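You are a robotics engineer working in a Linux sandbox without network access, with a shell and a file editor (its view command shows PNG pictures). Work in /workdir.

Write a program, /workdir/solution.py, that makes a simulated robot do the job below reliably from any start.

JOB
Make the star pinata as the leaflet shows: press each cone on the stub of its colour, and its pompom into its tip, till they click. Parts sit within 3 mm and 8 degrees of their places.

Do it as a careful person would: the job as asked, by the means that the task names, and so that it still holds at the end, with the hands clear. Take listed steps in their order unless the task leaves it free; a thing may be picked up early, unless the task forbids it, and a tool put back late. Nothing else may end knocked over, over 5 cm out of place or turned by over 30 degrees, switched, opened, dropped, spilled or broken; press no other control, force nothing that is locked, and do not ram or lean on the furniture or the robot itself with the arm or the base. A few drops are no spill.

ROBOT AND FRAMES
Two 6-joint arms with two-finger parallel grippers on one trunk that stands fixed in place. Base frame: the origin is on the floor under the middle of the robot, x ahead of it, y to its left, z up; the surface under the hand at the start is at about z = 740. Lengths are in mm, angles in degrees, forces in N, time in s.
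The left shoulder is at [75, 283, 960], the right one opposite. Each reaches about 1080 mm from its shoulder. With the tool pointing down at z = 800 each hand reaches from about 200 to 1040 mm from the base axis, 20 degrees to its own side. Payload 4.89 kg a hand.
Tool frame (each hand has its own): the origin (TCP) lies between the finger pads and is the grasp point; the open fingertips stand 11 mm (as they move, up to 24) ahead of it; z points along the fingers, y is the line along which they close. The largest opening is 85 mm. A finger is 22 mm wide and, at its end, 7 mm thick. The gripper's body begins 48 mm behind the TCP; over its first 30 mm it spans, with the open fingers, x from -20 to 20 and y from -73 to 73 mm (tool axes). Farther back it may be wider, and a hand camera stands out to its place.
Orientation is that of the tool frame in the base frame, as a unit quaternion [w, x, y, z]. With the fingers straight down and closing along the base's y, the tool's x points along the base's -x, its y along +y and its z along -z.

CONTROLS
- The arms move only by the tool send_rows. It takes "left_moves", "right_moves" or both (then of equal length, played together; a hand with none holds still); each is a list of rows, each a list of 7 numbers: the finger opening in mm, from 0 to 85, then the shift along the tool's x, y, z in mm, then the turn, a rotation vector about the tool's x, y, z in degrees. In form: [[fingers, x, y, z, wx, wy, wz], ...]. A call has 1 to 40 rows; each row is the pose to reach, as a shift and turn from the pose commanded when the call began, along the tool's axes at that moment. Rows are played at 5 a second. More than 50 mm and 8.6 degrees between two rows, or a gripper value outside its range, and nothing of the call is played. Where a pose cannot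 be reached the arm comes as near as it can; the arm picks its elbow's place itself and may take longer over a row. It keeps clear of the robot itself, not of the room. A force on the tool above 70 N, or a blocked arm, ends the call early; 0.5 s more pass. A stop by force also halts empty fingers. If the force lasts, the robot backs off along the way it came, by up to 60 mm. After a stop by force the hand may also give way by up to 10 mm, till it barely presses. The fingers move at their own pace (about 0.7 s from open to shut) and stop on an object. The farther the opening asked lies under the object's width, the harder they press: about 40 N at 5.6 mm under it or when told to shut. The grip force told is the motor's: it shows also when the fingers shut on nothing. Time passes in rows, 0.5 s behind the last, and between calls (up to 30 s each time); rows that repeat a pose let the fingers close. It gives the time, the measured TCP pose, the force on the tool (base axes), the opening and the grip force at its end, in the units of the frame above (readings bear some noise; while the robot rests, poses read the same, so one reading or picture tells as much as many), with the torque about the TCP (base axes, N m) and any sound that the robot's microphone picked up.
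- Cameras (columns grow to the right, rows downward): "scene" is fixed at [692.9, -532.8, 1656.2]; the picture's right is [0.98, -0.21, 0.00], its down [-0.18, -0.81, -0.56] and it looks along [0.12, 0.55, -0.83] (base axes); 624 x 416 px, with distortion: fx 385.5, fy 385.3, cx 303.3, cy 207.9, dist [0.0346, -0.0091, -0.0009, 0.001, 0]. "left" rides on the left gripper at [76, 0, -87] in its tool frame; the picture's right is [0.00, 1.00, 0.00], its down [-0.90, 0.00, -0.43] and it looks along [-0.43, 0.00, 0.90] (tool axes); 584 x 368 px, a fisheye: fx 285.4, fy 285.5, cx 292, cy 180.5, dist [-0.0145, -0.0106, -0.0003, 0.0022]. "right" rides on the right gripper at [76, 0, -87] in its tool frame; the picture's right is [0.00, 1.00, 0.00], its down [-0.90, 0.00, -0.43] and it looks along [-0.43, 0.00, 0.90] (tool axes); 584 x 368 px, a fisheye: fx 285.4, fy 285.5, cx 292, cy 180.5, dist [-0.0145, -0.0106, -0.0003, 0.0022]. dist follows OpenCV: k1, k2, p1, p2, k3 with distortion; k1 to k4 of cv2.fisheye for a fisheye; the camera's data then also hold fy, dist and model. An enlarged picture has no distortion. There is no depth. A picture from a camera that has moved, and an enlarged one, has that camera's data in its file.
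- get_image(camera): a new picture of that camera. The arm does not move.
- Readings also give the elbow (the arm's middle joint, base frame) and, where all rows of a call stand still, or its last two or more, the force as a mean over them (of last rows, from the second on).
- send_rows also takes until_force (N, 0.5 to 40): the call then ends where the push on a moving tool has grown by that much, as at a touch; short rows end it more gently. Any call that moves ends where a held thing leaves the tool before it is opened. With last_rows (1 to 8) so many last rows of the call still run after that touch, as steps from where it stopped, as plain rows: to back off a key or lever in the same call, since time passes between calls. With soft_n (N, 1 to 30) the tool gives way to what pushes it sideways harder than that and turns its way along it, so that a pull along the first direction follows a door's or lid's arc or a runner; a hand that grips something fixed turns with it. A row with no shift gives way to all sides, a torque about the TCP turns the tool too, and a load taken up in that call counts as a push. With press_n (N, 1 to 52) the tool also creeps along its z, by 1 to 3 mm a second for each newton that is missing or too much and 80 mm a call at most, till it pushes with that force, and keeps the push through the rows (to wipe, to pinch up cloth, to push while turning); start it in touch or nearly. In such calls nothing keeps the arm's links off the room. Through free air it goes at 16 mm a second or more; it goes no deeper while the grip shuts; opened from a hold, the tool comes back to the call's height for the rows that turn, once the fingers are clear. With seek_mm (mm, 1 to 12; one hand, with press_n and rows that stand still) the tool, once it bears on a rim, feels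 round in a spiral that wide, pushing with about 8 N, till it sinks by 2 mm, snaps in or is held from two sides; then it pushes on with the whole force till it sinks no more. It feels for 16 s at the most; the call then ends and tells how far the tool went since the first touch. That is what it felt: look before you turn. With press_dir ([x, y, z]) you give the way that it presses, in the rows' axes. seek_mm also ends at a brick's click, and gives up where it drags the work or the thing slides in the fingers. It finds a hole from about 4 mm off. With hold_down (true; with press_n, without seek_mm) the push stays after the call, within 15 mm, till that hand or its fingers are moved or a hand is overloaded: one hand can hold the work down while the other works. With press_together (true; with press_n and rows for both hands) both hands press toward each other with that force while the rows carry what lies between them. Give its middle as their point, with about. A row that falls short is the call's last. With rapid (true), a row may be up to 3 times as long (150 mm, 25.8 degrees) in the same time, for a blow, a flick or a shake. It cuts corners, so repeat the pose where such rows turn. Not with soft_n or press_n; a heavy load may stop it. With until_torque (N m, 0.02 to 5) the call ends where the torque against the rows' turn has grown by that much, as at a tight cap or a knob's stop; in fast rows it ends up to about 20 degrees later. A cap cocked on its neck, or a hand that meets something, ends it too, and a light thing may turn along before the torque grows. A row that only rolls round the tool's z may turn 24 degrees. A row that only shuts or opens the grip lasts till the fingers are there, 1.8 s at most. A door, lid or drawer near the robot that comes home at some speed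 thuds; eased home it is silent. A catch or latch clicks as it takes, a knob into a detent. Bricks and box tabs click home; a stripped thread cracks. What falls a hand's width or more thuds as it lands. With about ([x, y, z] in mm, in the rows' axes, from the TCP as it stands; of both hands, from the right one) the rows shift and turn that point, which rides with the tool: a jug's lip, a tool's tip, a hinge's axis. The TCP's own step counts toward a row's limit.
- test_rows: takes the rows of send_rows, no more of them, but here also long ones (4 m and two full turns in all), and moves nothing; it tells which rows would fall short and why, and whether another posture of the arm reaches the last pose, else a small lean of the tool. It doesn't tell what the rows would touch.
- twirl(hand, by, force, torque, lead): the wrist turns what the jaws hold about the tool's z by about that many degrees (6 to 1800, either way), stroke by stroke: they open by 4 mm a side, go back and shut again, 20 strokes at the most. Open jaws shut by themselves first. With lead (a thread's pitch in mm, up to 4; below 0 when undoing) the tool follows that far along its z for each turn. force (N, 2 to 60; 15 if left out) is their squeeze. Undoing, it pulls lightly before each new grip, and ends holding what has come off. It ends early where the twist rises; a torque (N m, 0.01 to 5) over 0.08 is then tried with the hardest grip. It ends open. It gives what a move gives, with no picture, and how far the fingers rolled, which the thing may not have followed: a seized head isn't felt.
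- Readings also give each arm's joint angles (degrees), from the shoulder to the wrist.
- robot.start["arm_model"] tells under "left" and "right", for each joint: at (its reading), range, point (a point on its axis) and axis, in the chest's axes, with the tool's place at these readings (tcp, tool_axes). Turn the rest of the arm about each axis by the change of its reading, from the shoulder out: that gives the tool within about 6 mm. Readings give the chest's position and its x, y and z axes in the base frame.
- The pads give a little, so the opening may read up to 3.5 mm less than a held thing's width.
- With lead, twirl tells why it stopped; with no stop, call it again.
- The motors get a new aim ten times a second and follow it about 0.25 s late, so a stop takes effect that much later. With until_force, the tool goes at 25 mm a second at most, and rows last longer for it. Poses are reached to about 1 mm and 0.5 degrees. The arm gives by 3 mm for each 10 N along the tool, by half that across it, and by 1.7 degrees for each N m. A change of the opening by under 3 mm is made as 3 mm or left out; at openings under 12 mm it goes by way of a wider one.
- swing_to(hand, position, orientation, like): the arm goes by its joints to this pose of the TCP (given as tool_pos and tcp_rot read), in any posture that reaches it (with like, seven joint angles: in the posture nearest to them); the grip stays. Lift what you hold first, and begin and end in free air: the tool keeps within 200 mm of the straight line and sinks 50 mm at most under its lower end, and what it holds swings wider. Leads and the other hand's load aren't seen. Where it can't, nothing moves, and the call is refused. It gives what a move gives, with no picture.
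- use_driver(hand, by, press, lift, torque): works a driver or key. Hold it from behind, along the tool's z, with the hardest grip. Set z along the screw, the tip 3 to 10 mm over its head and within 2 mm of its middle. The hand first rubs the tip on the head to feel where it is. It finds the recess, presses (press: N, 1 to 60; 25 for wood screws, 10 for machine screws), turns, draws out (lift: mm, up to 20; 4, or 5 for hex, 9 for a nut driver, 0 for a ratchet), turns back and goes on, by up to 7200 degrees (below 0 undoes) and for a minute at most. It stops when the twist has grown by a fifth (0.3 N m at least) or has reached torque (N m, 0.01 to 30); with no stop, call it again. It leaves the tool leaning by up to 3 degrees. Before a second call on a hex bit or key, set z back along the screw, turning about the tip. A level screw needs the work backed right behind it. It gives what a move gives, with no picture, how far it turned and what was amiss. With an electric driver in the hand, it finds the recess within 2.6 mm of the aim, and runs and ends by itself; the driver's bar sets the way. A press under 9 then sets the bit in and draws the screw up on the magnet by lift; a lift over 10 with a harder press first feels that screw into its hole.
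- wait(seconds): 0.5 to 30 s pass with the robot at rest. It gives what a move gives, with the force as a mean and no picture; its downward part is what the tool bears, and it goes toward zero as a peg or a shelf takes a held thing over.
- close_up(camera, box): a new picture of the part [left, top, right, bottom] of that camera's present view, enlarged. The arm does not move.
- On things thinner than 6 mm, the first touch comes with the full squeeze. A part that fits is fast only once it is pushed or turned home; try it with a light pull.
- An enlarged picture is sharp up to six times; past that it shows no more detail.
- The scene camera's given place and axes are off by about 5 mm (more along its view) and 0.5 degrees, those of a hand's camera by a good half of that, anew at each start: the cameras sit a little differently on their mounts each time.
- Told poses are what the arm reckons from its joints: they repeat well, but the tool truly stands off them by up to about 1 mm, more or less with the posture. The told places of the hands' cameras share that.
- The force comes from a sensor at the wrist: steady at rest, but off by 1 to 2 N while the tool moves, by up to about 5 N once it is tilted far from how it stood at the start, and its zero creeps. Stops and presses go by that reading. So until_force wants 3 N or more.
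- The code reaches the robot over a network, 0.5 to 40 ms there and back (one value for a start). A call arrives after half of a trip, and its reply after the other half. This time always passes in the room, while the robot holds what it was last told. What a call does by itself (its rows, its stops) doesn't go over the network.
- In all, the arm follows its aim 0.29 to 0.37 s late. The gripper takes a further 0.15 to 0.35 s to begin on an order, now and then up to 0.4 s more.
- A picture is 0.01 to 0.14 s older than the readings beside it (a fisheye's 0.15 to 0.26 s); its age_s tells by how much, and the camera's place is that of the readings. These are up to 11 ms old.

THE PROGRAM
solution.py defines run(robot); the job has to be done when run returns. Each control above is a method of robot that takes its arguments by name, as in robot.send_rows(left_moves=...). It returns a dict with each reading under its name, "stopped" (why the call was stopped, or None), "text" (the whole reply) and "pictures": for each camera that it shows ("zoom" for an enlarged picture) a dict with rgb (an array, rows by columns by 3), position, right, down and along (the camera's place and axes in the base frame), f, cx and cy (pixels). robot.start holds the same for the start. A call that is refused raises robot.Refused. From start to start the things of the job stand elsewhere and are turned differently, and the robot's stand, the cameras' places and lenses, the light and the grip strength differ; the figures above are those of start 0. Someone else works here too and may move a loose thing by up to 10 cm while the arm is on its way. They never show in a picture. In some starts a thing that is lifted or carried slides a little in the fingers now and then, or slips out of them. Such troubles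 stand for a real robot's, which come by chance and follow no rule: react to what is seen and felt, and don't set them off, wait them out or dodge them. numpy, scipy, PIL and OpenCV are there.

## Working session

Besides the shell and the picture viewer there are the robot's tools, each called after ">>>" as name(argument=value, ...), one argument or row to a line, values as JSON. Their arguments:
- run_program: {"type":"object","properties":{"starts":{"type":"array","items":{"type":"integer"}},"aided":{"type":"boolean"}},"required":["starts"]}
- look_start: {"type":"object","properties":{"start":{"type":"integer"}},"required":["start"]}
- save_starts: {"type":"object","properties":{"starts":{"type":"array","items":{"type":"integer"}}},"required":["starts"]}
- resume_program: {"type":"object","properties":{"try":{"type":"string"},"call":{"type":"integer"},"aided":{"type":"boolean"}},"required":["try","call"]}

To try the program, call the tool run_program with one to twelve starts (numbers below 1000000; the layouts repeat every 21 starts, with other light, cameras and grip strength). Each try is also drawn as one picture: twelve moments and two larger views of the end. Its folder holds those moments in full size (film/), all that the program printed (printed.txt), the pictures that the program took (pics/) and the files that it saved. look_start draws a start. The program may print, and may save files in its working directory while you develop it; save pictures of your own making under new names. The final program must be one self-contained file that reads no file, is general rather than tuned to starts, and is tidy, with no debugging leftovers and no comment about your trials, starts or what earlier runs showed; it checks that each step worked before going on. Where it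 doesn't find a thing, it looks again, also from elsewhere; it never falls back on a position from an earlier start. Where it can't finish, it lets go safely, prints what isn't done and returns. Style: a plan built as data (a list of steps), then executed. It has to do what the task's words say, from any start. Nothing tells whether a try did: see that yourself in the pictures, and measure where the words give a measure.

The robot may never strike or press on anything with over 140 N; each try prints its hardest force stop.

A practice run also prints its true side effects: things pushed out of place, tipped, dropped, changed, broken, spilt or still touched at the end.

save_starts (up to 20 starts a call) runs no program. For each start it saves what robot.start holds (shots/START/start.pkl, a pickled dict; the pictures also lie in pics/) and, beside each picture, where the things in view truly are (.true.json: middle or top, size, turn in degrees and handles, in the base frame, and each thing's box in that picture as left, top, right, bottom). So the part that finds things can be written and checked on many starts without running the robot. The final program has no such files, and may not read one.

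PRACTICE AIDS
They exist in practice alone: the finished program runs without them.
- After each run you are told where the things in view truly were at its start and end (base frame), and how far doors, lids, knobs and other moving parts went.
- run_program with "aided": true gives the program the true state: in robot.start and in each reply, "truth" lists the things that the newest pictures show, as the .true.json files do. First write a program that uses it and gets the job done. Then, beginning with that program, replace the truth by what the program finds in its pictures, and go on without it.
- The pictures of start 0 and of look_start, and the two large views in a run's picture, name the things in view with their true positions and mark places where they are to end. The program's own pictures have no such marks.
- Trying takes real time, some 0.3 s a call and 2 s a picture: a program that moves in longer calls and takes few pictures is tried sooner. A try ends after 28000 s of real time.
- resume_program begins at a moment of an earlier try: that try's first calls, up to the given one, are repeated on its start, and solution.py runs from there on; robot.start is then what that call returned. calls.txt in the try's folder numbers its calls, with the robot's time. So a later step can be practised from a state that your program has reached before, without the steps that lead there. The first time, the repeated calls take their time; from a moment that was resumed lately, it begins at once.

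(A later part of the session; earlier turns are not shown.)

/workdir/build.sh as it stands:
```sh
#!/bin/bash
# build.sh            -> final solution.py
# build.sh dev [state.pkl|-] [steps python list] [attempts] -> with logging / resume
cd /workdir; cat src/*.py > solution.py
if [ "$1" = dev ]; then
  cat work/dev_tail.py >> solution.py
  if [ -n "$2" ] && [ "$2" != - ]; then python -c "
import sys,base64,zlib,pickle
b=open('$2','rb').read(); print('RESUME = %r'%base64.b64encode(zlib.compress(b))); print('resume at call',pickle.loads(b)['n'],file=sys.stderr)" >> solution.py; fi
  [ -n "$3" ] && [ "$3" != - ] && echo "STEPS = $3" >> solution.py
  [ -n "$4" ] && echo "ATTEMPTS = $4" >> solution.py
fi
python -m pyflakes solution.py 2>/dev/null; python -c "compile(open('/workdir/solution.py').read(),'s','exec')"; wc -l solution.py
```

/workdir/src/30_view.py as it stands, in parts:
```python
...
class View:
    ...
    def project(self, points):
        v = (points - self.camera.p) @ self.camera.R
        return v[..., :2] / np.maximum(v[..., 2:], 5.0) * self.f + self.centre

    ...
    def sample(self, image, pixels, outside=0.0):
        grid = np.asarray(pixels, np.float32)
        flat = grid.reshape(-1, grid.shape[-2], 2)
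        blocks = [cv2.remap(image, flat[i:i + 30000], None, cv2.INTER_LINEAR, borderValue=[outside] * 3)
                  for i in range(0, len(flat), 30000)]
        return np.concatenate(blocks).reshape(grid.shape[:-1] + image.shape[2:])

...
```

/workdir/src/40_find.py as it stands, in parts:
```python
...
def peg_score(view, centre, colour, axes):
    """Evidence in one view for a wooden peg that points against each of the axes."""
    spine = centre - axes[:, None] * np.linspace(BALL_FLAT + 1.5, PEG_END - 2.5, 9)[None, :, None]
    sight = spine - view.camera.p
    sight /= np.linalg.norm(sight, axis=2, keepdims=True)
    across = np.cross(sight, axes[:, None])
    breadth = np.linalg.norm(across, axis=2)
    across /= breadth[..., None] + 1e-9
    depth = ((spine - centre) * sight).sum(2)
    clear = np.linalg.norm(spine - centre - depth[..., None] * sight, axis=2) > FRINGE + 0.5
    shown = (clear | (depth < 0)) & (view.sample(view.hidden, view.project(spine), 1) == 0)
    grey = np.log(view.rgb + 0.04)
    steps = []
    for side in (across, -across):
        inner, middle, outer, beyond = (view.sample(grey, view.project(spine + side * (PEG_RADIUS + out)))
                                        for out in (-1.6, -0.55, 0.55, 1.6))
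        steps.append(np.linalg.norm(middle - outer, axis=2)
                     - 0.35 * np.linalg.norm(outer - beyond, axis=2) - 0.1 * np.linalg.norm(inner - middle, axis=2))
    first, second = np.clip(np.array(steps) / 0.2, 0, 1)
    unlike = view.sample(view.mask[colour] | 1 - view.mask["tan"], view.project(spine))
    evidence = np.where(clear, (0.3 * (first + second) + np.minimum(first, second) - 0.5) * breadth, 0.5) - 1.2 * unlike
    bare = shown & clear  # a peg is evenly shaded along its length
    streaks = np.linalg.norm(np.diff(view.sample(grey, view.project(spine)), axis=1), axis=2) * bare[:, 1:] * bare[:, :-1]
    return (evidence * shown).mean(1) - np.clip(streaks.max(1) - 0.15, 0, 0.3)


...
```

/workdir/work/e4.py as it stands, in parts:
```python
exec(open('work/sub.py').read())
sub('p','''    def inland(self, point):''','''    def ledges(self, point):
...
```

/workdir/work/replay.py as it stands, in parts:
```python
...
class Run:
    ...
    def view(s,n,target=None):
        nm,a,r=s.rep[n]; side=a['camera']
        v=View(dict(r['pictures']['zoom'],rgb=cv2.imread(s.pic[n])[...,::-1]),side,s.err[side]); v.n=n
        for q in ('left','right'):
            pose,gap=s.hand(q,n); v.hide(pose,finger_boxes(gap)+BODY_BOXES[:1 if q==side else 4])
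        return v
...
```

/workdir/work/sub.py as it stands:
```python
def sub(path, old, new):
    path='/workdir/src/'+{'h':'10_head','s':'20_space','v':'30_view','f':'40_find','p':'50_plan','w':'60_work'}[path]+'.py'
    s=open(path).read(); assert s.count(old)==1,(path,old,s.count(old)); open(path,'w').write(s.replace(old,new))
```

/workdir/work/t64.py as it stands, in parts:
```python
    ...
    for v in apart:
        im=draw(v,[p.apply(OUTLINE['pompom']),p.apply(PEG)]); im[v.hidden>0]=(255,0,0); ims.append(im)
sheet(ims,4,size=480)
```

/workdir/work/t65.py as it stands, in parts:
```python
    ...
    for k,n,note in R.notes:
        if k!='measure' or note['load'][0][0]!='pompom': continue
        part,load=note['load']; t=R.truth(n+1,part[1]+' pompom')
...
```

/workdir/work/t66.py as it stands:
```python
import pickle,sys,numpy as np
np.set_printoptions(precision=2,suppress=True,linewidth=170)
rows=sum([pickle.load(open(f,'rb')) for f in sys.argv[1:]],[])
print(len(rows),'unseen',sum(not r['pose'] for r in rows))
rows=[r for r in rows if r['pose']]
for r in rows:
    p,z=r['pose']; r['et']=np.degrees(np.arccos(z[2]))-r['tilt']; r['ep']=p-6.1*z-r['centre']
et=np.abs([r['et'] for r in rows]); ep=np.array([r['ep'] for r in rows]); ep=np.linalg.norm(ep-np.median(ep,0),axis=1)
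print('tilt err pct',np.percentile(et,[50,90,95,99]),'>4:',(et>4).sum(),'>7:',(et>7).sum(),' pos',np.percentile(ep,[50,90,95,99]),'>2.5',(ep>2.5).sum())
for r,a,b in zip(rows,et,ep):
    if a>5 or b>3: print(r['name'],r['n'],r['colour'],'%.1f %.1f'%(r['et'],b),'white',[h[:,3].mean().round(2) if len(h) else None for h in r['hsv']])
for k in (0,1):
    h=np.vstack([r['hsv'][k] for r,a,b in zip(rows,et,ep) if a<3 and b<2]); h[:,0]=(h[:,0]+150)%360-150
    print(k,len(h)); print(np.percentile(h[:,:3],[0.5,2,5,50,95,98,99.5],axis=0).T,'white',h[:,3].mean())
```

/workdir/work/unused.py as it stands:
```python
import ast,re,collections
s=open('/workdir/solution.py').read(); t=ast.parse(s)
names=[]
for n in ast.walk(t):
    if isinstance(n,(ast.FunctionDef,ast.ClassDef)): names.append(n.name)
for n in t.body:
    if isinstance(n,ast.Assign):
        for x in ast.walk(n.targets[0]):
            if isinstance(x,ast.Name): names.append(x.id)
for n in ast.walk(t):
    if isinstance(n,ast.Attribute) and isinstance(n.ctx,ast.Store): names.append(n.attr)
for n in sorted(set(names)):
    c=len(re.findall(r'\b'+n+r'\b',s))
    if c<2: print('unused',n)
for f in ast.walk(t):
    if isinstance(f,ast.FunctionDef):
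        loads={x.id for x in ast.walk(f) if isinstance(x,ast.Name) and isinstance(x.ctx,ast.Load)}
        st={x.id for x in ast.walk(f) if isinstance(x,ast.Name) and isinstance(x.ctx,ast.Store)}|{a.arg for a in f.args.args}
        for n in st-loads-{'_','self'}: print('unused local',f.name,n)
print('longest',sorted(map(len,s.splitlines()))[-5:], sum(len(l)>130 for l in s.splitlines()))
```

View /workdir/work/t.png

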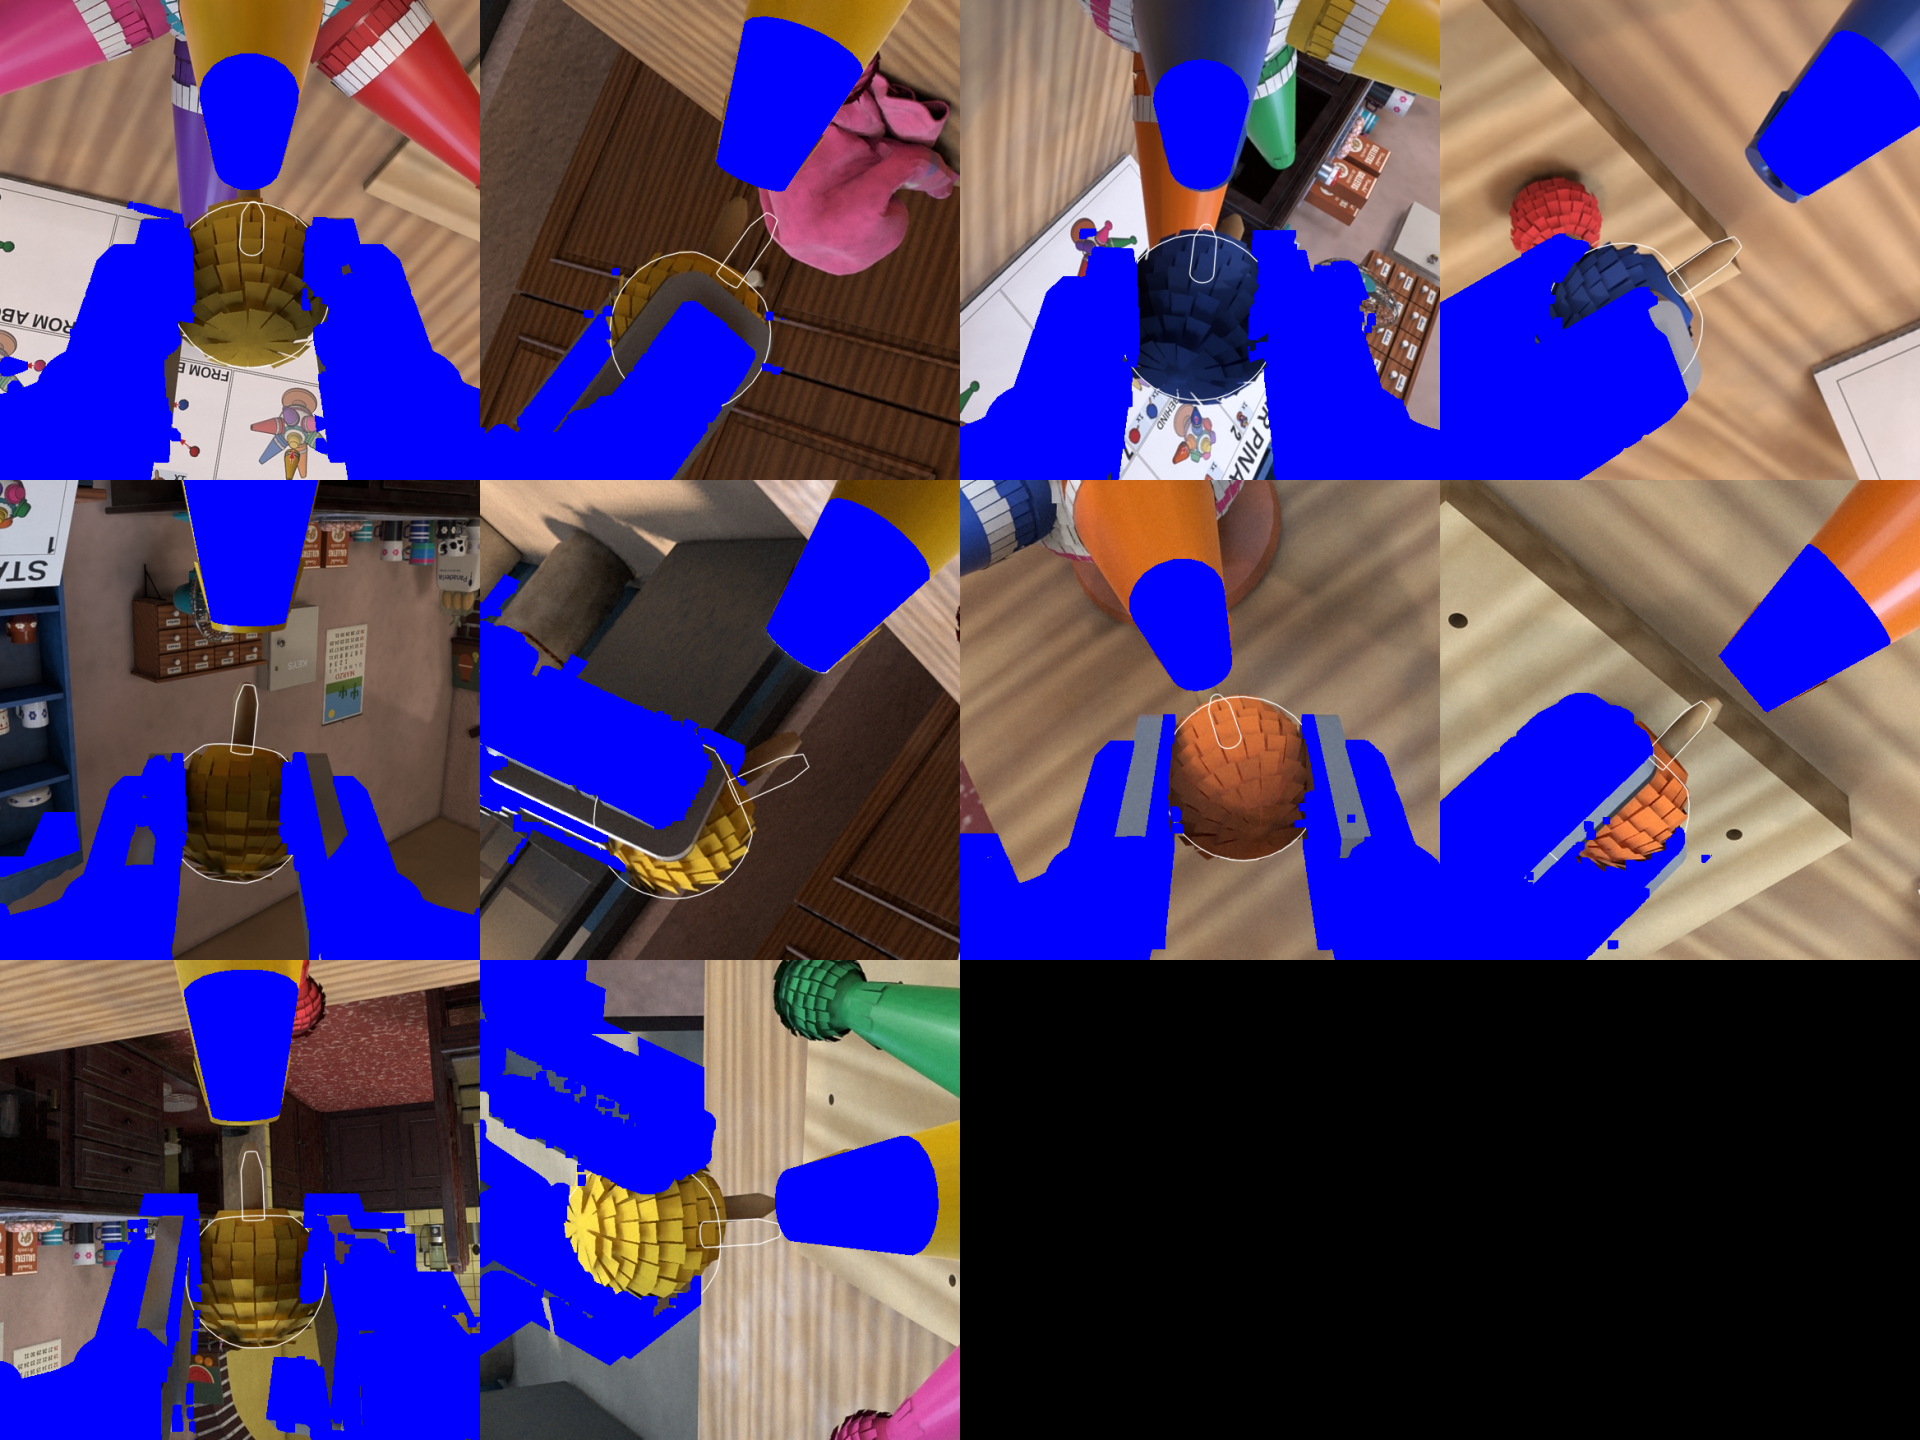

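```bash
cd /workdir && sed -e "s/if k!='measure' or note\['load'\]\[0\]\[0\]!='pompom': continue/if k!='measure' or note['load'][0][0]!='pompom' or note['load'][0][1] not in ('yellow','orange'): continue/" -e "s/^out=\[\]/out=[]\nif os.environ.get('VAR'):\n    s=open('src\/40_find.py').read(); s=s[s.index('def peg_score'):s.index('def find_axis')]\n    o='view.sample(view.mask[colour] | 1 - view.mask[\"tan\"], view.project(spine))'; assert o in s\n    exec(s.replace(o,'(view.sample(view.mask[\"tan\"], view.project(spine))==0)|(view.sample(view.mask[colour], view.project(spine))>0)\&~clear'))/" work/t65.py > work/t69.py; ALL=$(ls runs | grep -E '^03[347]'); timeout 570 python work/t69.py work/y0.pkl $ALL & VAR=1 timeout 570 python work/t69.py work/y1.pkl $ALL; wait; python work/t66.py work/y0.pkl | head -20; python work/t66.py work/y1.pkl | head -20
```

```text
182 unseen 0
tilt err pct [ 0.86  3.99  7.51 12.55] >4: 19 >7: 11  pos [ 1.1   2.27  2.69 12.02] >2.5 12
033_start21 560 yellow -5.6 14.6 white [np.float32(0.0), np.float32(0.0)]
033_start21 563 yellow 0.1 10.4 white [np.float32(0.0), np.float32(0.0)]
033_start21 569 yellow 4.0 11.7 white [None, np.float32(0.0)]
033_start21 572 yellow 5.4 9.6 white [None, np.float32(0.0)]
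033_start21 575 yellow 5.4 13.2 white [None, np.float32(0.0)]
033_start28 571 yellow 10.2 3.6 white [np.float32(0.0), np.float32(0.0)]
034_start36 578 yellow 18.5 2.6 white [None, np.float32(0.0)]
034_start36 581 yellow -11.9 1.4 white [None, np.float32(0.0)]
034_start47 325 orange -9.3 1.5 white [None, np.float32(0.0)]
034_start47 328 orange 7.1 2.4 white [np.float32(0.0), np.float32(0.0)]
034_start59 722 yellow 15.1 1.5 white [None, np.float32(0.0)]
034_start59 725 yellow -7.5 1.1 white [None, np.float32(0.0)]
034_start59 729 yellow 10.4 1.5 white [np.float32(0.0), np.float32(0.0)]
034_start61 570 yellow -5.2 6.4 white [np.float32(0.0), np.float32(0.0)]
037_start46 567 yellow 11.0 2.6 white [None, np.float32(0.0)]
037_start65 672 yellow 11.0 1.0 white [np.float32(0.0), np.float32(0.0)]
037_start68 316 orange -8.3 1.3 white [None, np.float32(0.0)]
037_start68 576 yellow 6.1 6.1 white [np.float32(0.0), np.float32(0.17)]
182 unseen 0
tilt err pct [ 0.84  2.03  5.36 11.2 ] >4: 12 >7: 8  pos [ 1.07  2.3   2.63 13.05] >2.5 12
033_start21 560 yellow -5.6 14.6 white [np.float32(0.0), np.float32(0.0)]
033_start21 563 yellow 0.1 10.4 white [np.float32(0.0), np.float32(0.0)]
033_start21 566 yellow 1.9 9.4 white [np.float32(0.0), np.float32(0.0)]
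033_start21 569 yellow 3.1 16.1 white [None, np.float32(0.0)]
033_start21 572 yellow 5.4 9.6 white [None, np.float32(0.0)]
033_start21 575 yellow 4.7 12.7 white [None, np.float32(0.0)]
034_start36 578 yellow 18.5 2.6 white [None, np.float32(0.0)]
034_start36 581 yellow -11.9 1.4 white [None, np.float32(0.0)]
034_start47 325 orange -9.3 1.6 white [None, np.float32(0.0)]
034_start47 328 orange 7.1 2.4 white [np.float32(0.0), np.float32(0.0)]
034_start59 725 yellow -7.5 1.1 white [None, np.float32(0.0)]
034_start59 729 yellow 10.4 1.5 white [np.float32(0.0), np.float32(0.0)]
034_start61 570 yellow -5.2 6.4 white [np.float32(0.0), np.float32(0.0)]
037_start46 567 yellow 11.0 2.6 white [None, np.float32(0.0)]
037_start68 316 orange -8.3 1.3 white [None, np.float32(0.0)]
0 802
[[24.02 24.58 25.1  29.86 34.5  35.1  35.81]
 [ 0.3   0.31  0.33  0.45  0.61  0.64  0.68]
```

```bash
cd /workdir && python - <<'EOF'
exec(open('work/sub.py').read())
sub('f','''    unlike = view.sample(view.mask[colour] | 1 - view.mask["tan"], view.project(spine))
    evidence = np.where(clear, (0.3 * (first + second) + np.minimum(first, second) - 0.5) * breadth, 0.5) - 1.2 * unlike
''','''    tan, tinted = (view.sample(view.mask[name], view.project(spine)) > 0 for name in ("tan", colour))
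    evidence = np.where(clear, (0.3 * (first + second) + np.minimum(first, second) - 0.5) * breadth, 0.5 - 1.2 * (tinted & tan))
    evidence -= 1.2 * ~tan
''')
EOF
python work/t64.py 033_start21:560 033_start21:569 034_start36:578 034_start59:725 037_start46:567 034_start61:570| grep truth; sed -i 's/im\[v.hidden>0\]=(255,0,0); //' work/t64.py
```

```text
033_start21:560 truth 10 best -5.0 8
033_start21:569 truth 23 best -2.5 15
034_start36:578 truth 1 best -0.5 18
034_start59:725 truth 14 best 0.0 13
037_start46:567 truth 1 best 0.5 16
034_start61:570 truth 47 best 0.5 14
```

View /workdir/work/t.png

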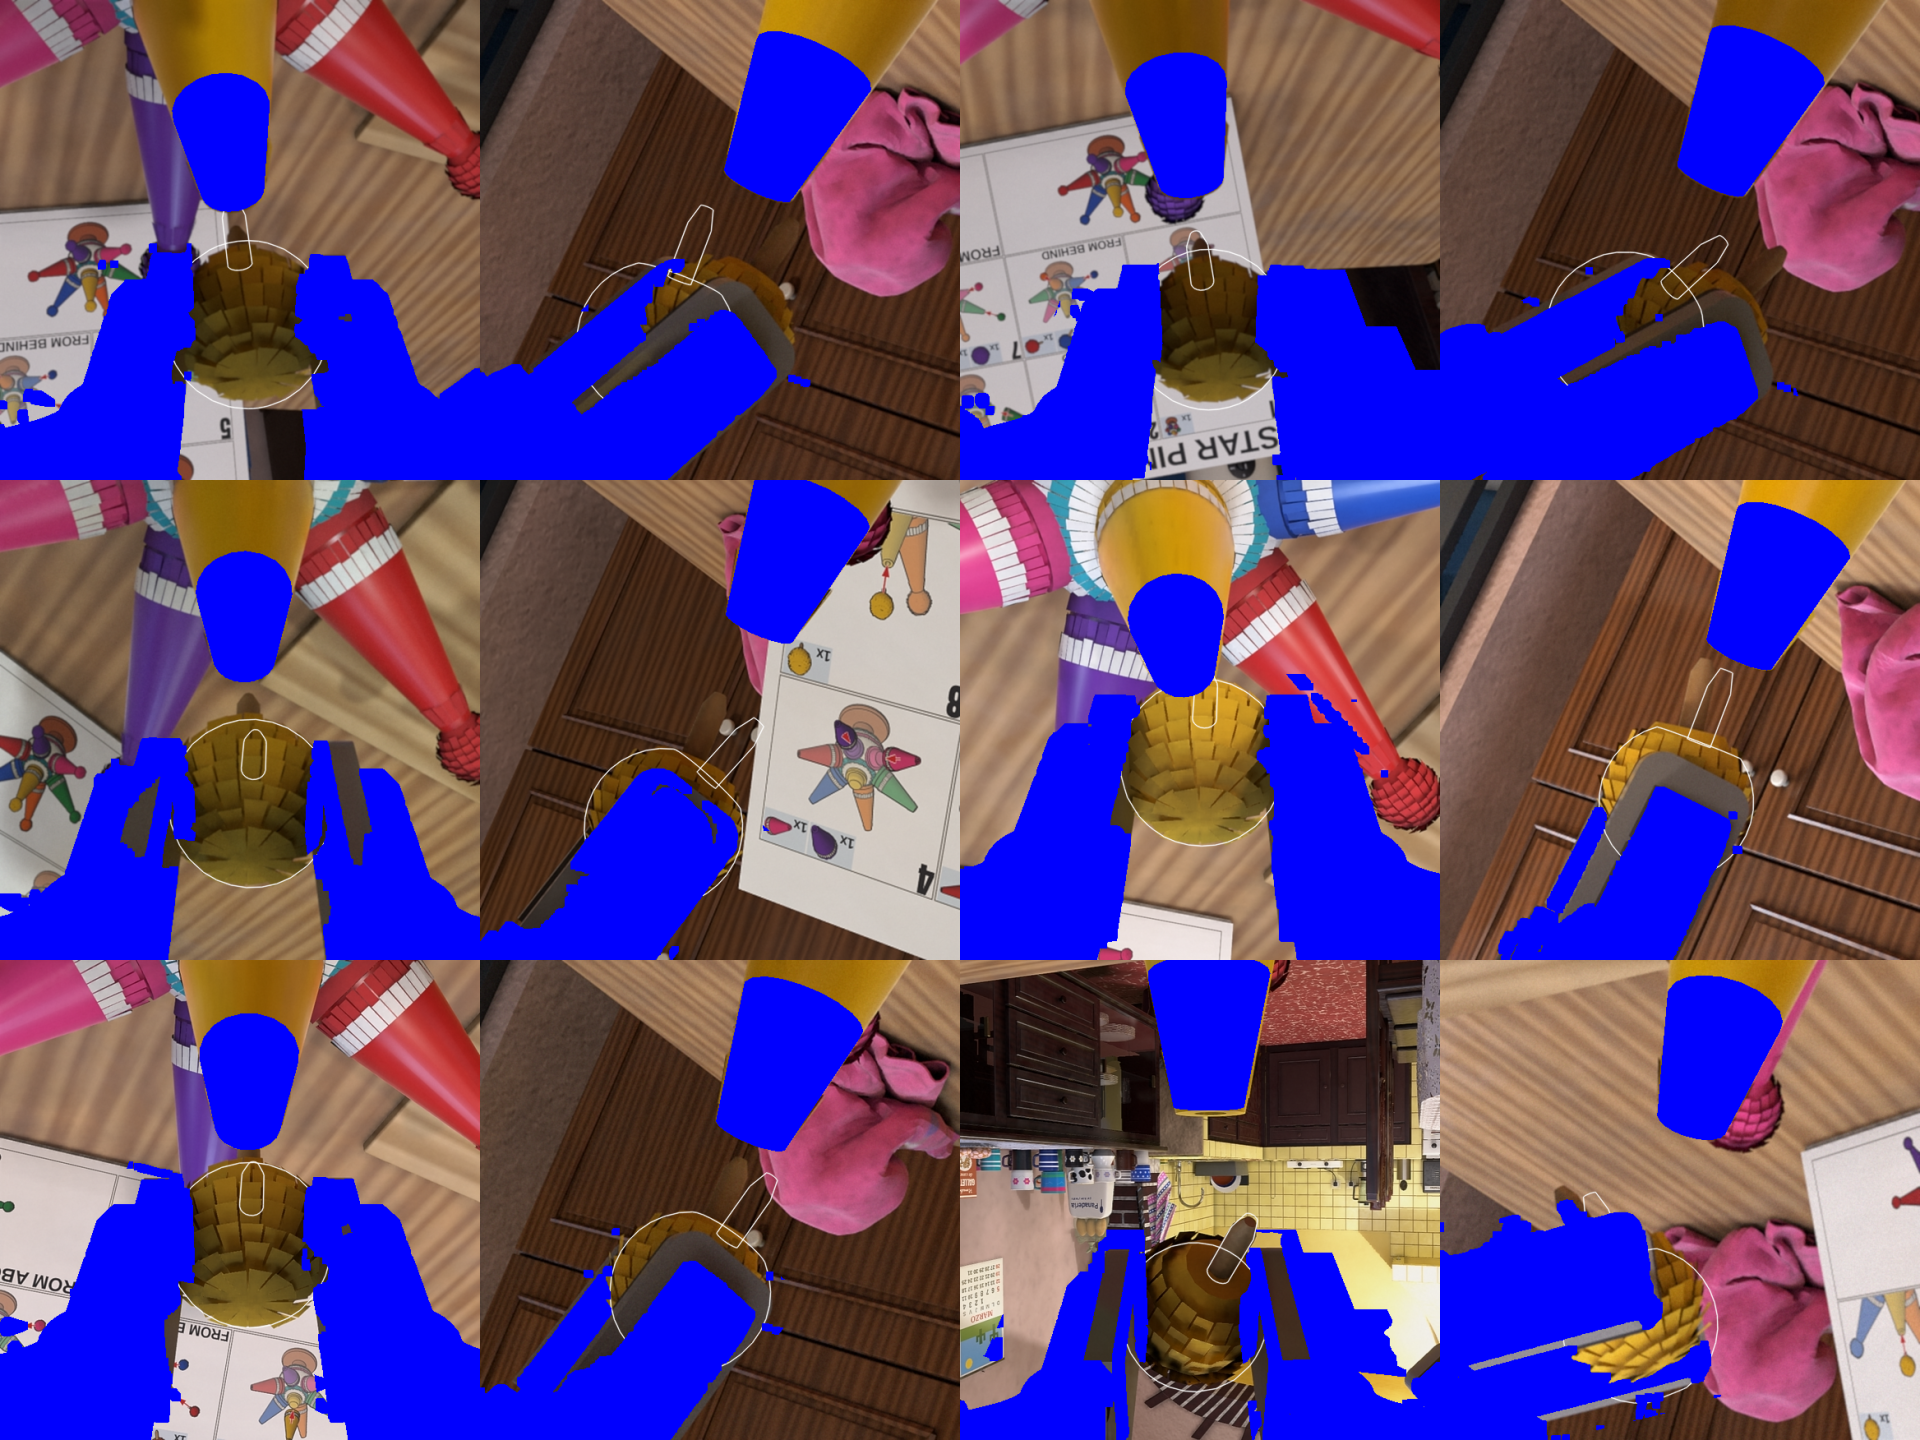

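```bash
cd /workdir && A=$(ls runs | grep '^037' | head -6); B=$(ls runs | grep '^037' | tail -6); python work/t65.py work/hA1.pkl $A & python work/t65.py work/hB1.pkl $B; wait; python work/t66.py work/hA1.pkl work/hB1.pkl | head -9; ./build.sh; python work/unused.py; awk 'length>132' solution.py | wc -l; md5sum solution.py; cp -r src src_038; cp solution.py work/final_038.py
```

```text
205 unseen 0
tilt err pct [0.87 2.06 2.45 6.94] >4: 4 >7: 3  pos [1.12 1.97 2.36 2.82] >2.5 9
037_start46 567 yellow 11.0 2.6 white [None, np.float32(0.0)]
037_start49 407 blue -7.0 0.7 white [None, np.float32(0.0)]
037_start68 316 orange -8.3 1.3 white [None, np.float32(0.0)]
0 948
[[24.   24.95 26.95 31.94 36.58 37.07 37.86]
 [ 0.25  0.27  0.28  0.37  0.51  0.58  0.65]
 [ 0.25  0.29  0.32  0.49  0.68  0.72  0.78]] white 0.0
2184 solution.py
longest [129, 129, 130, 130, 130] 0
0
10a4036284182d641f54503e719dad35  solution.py
```

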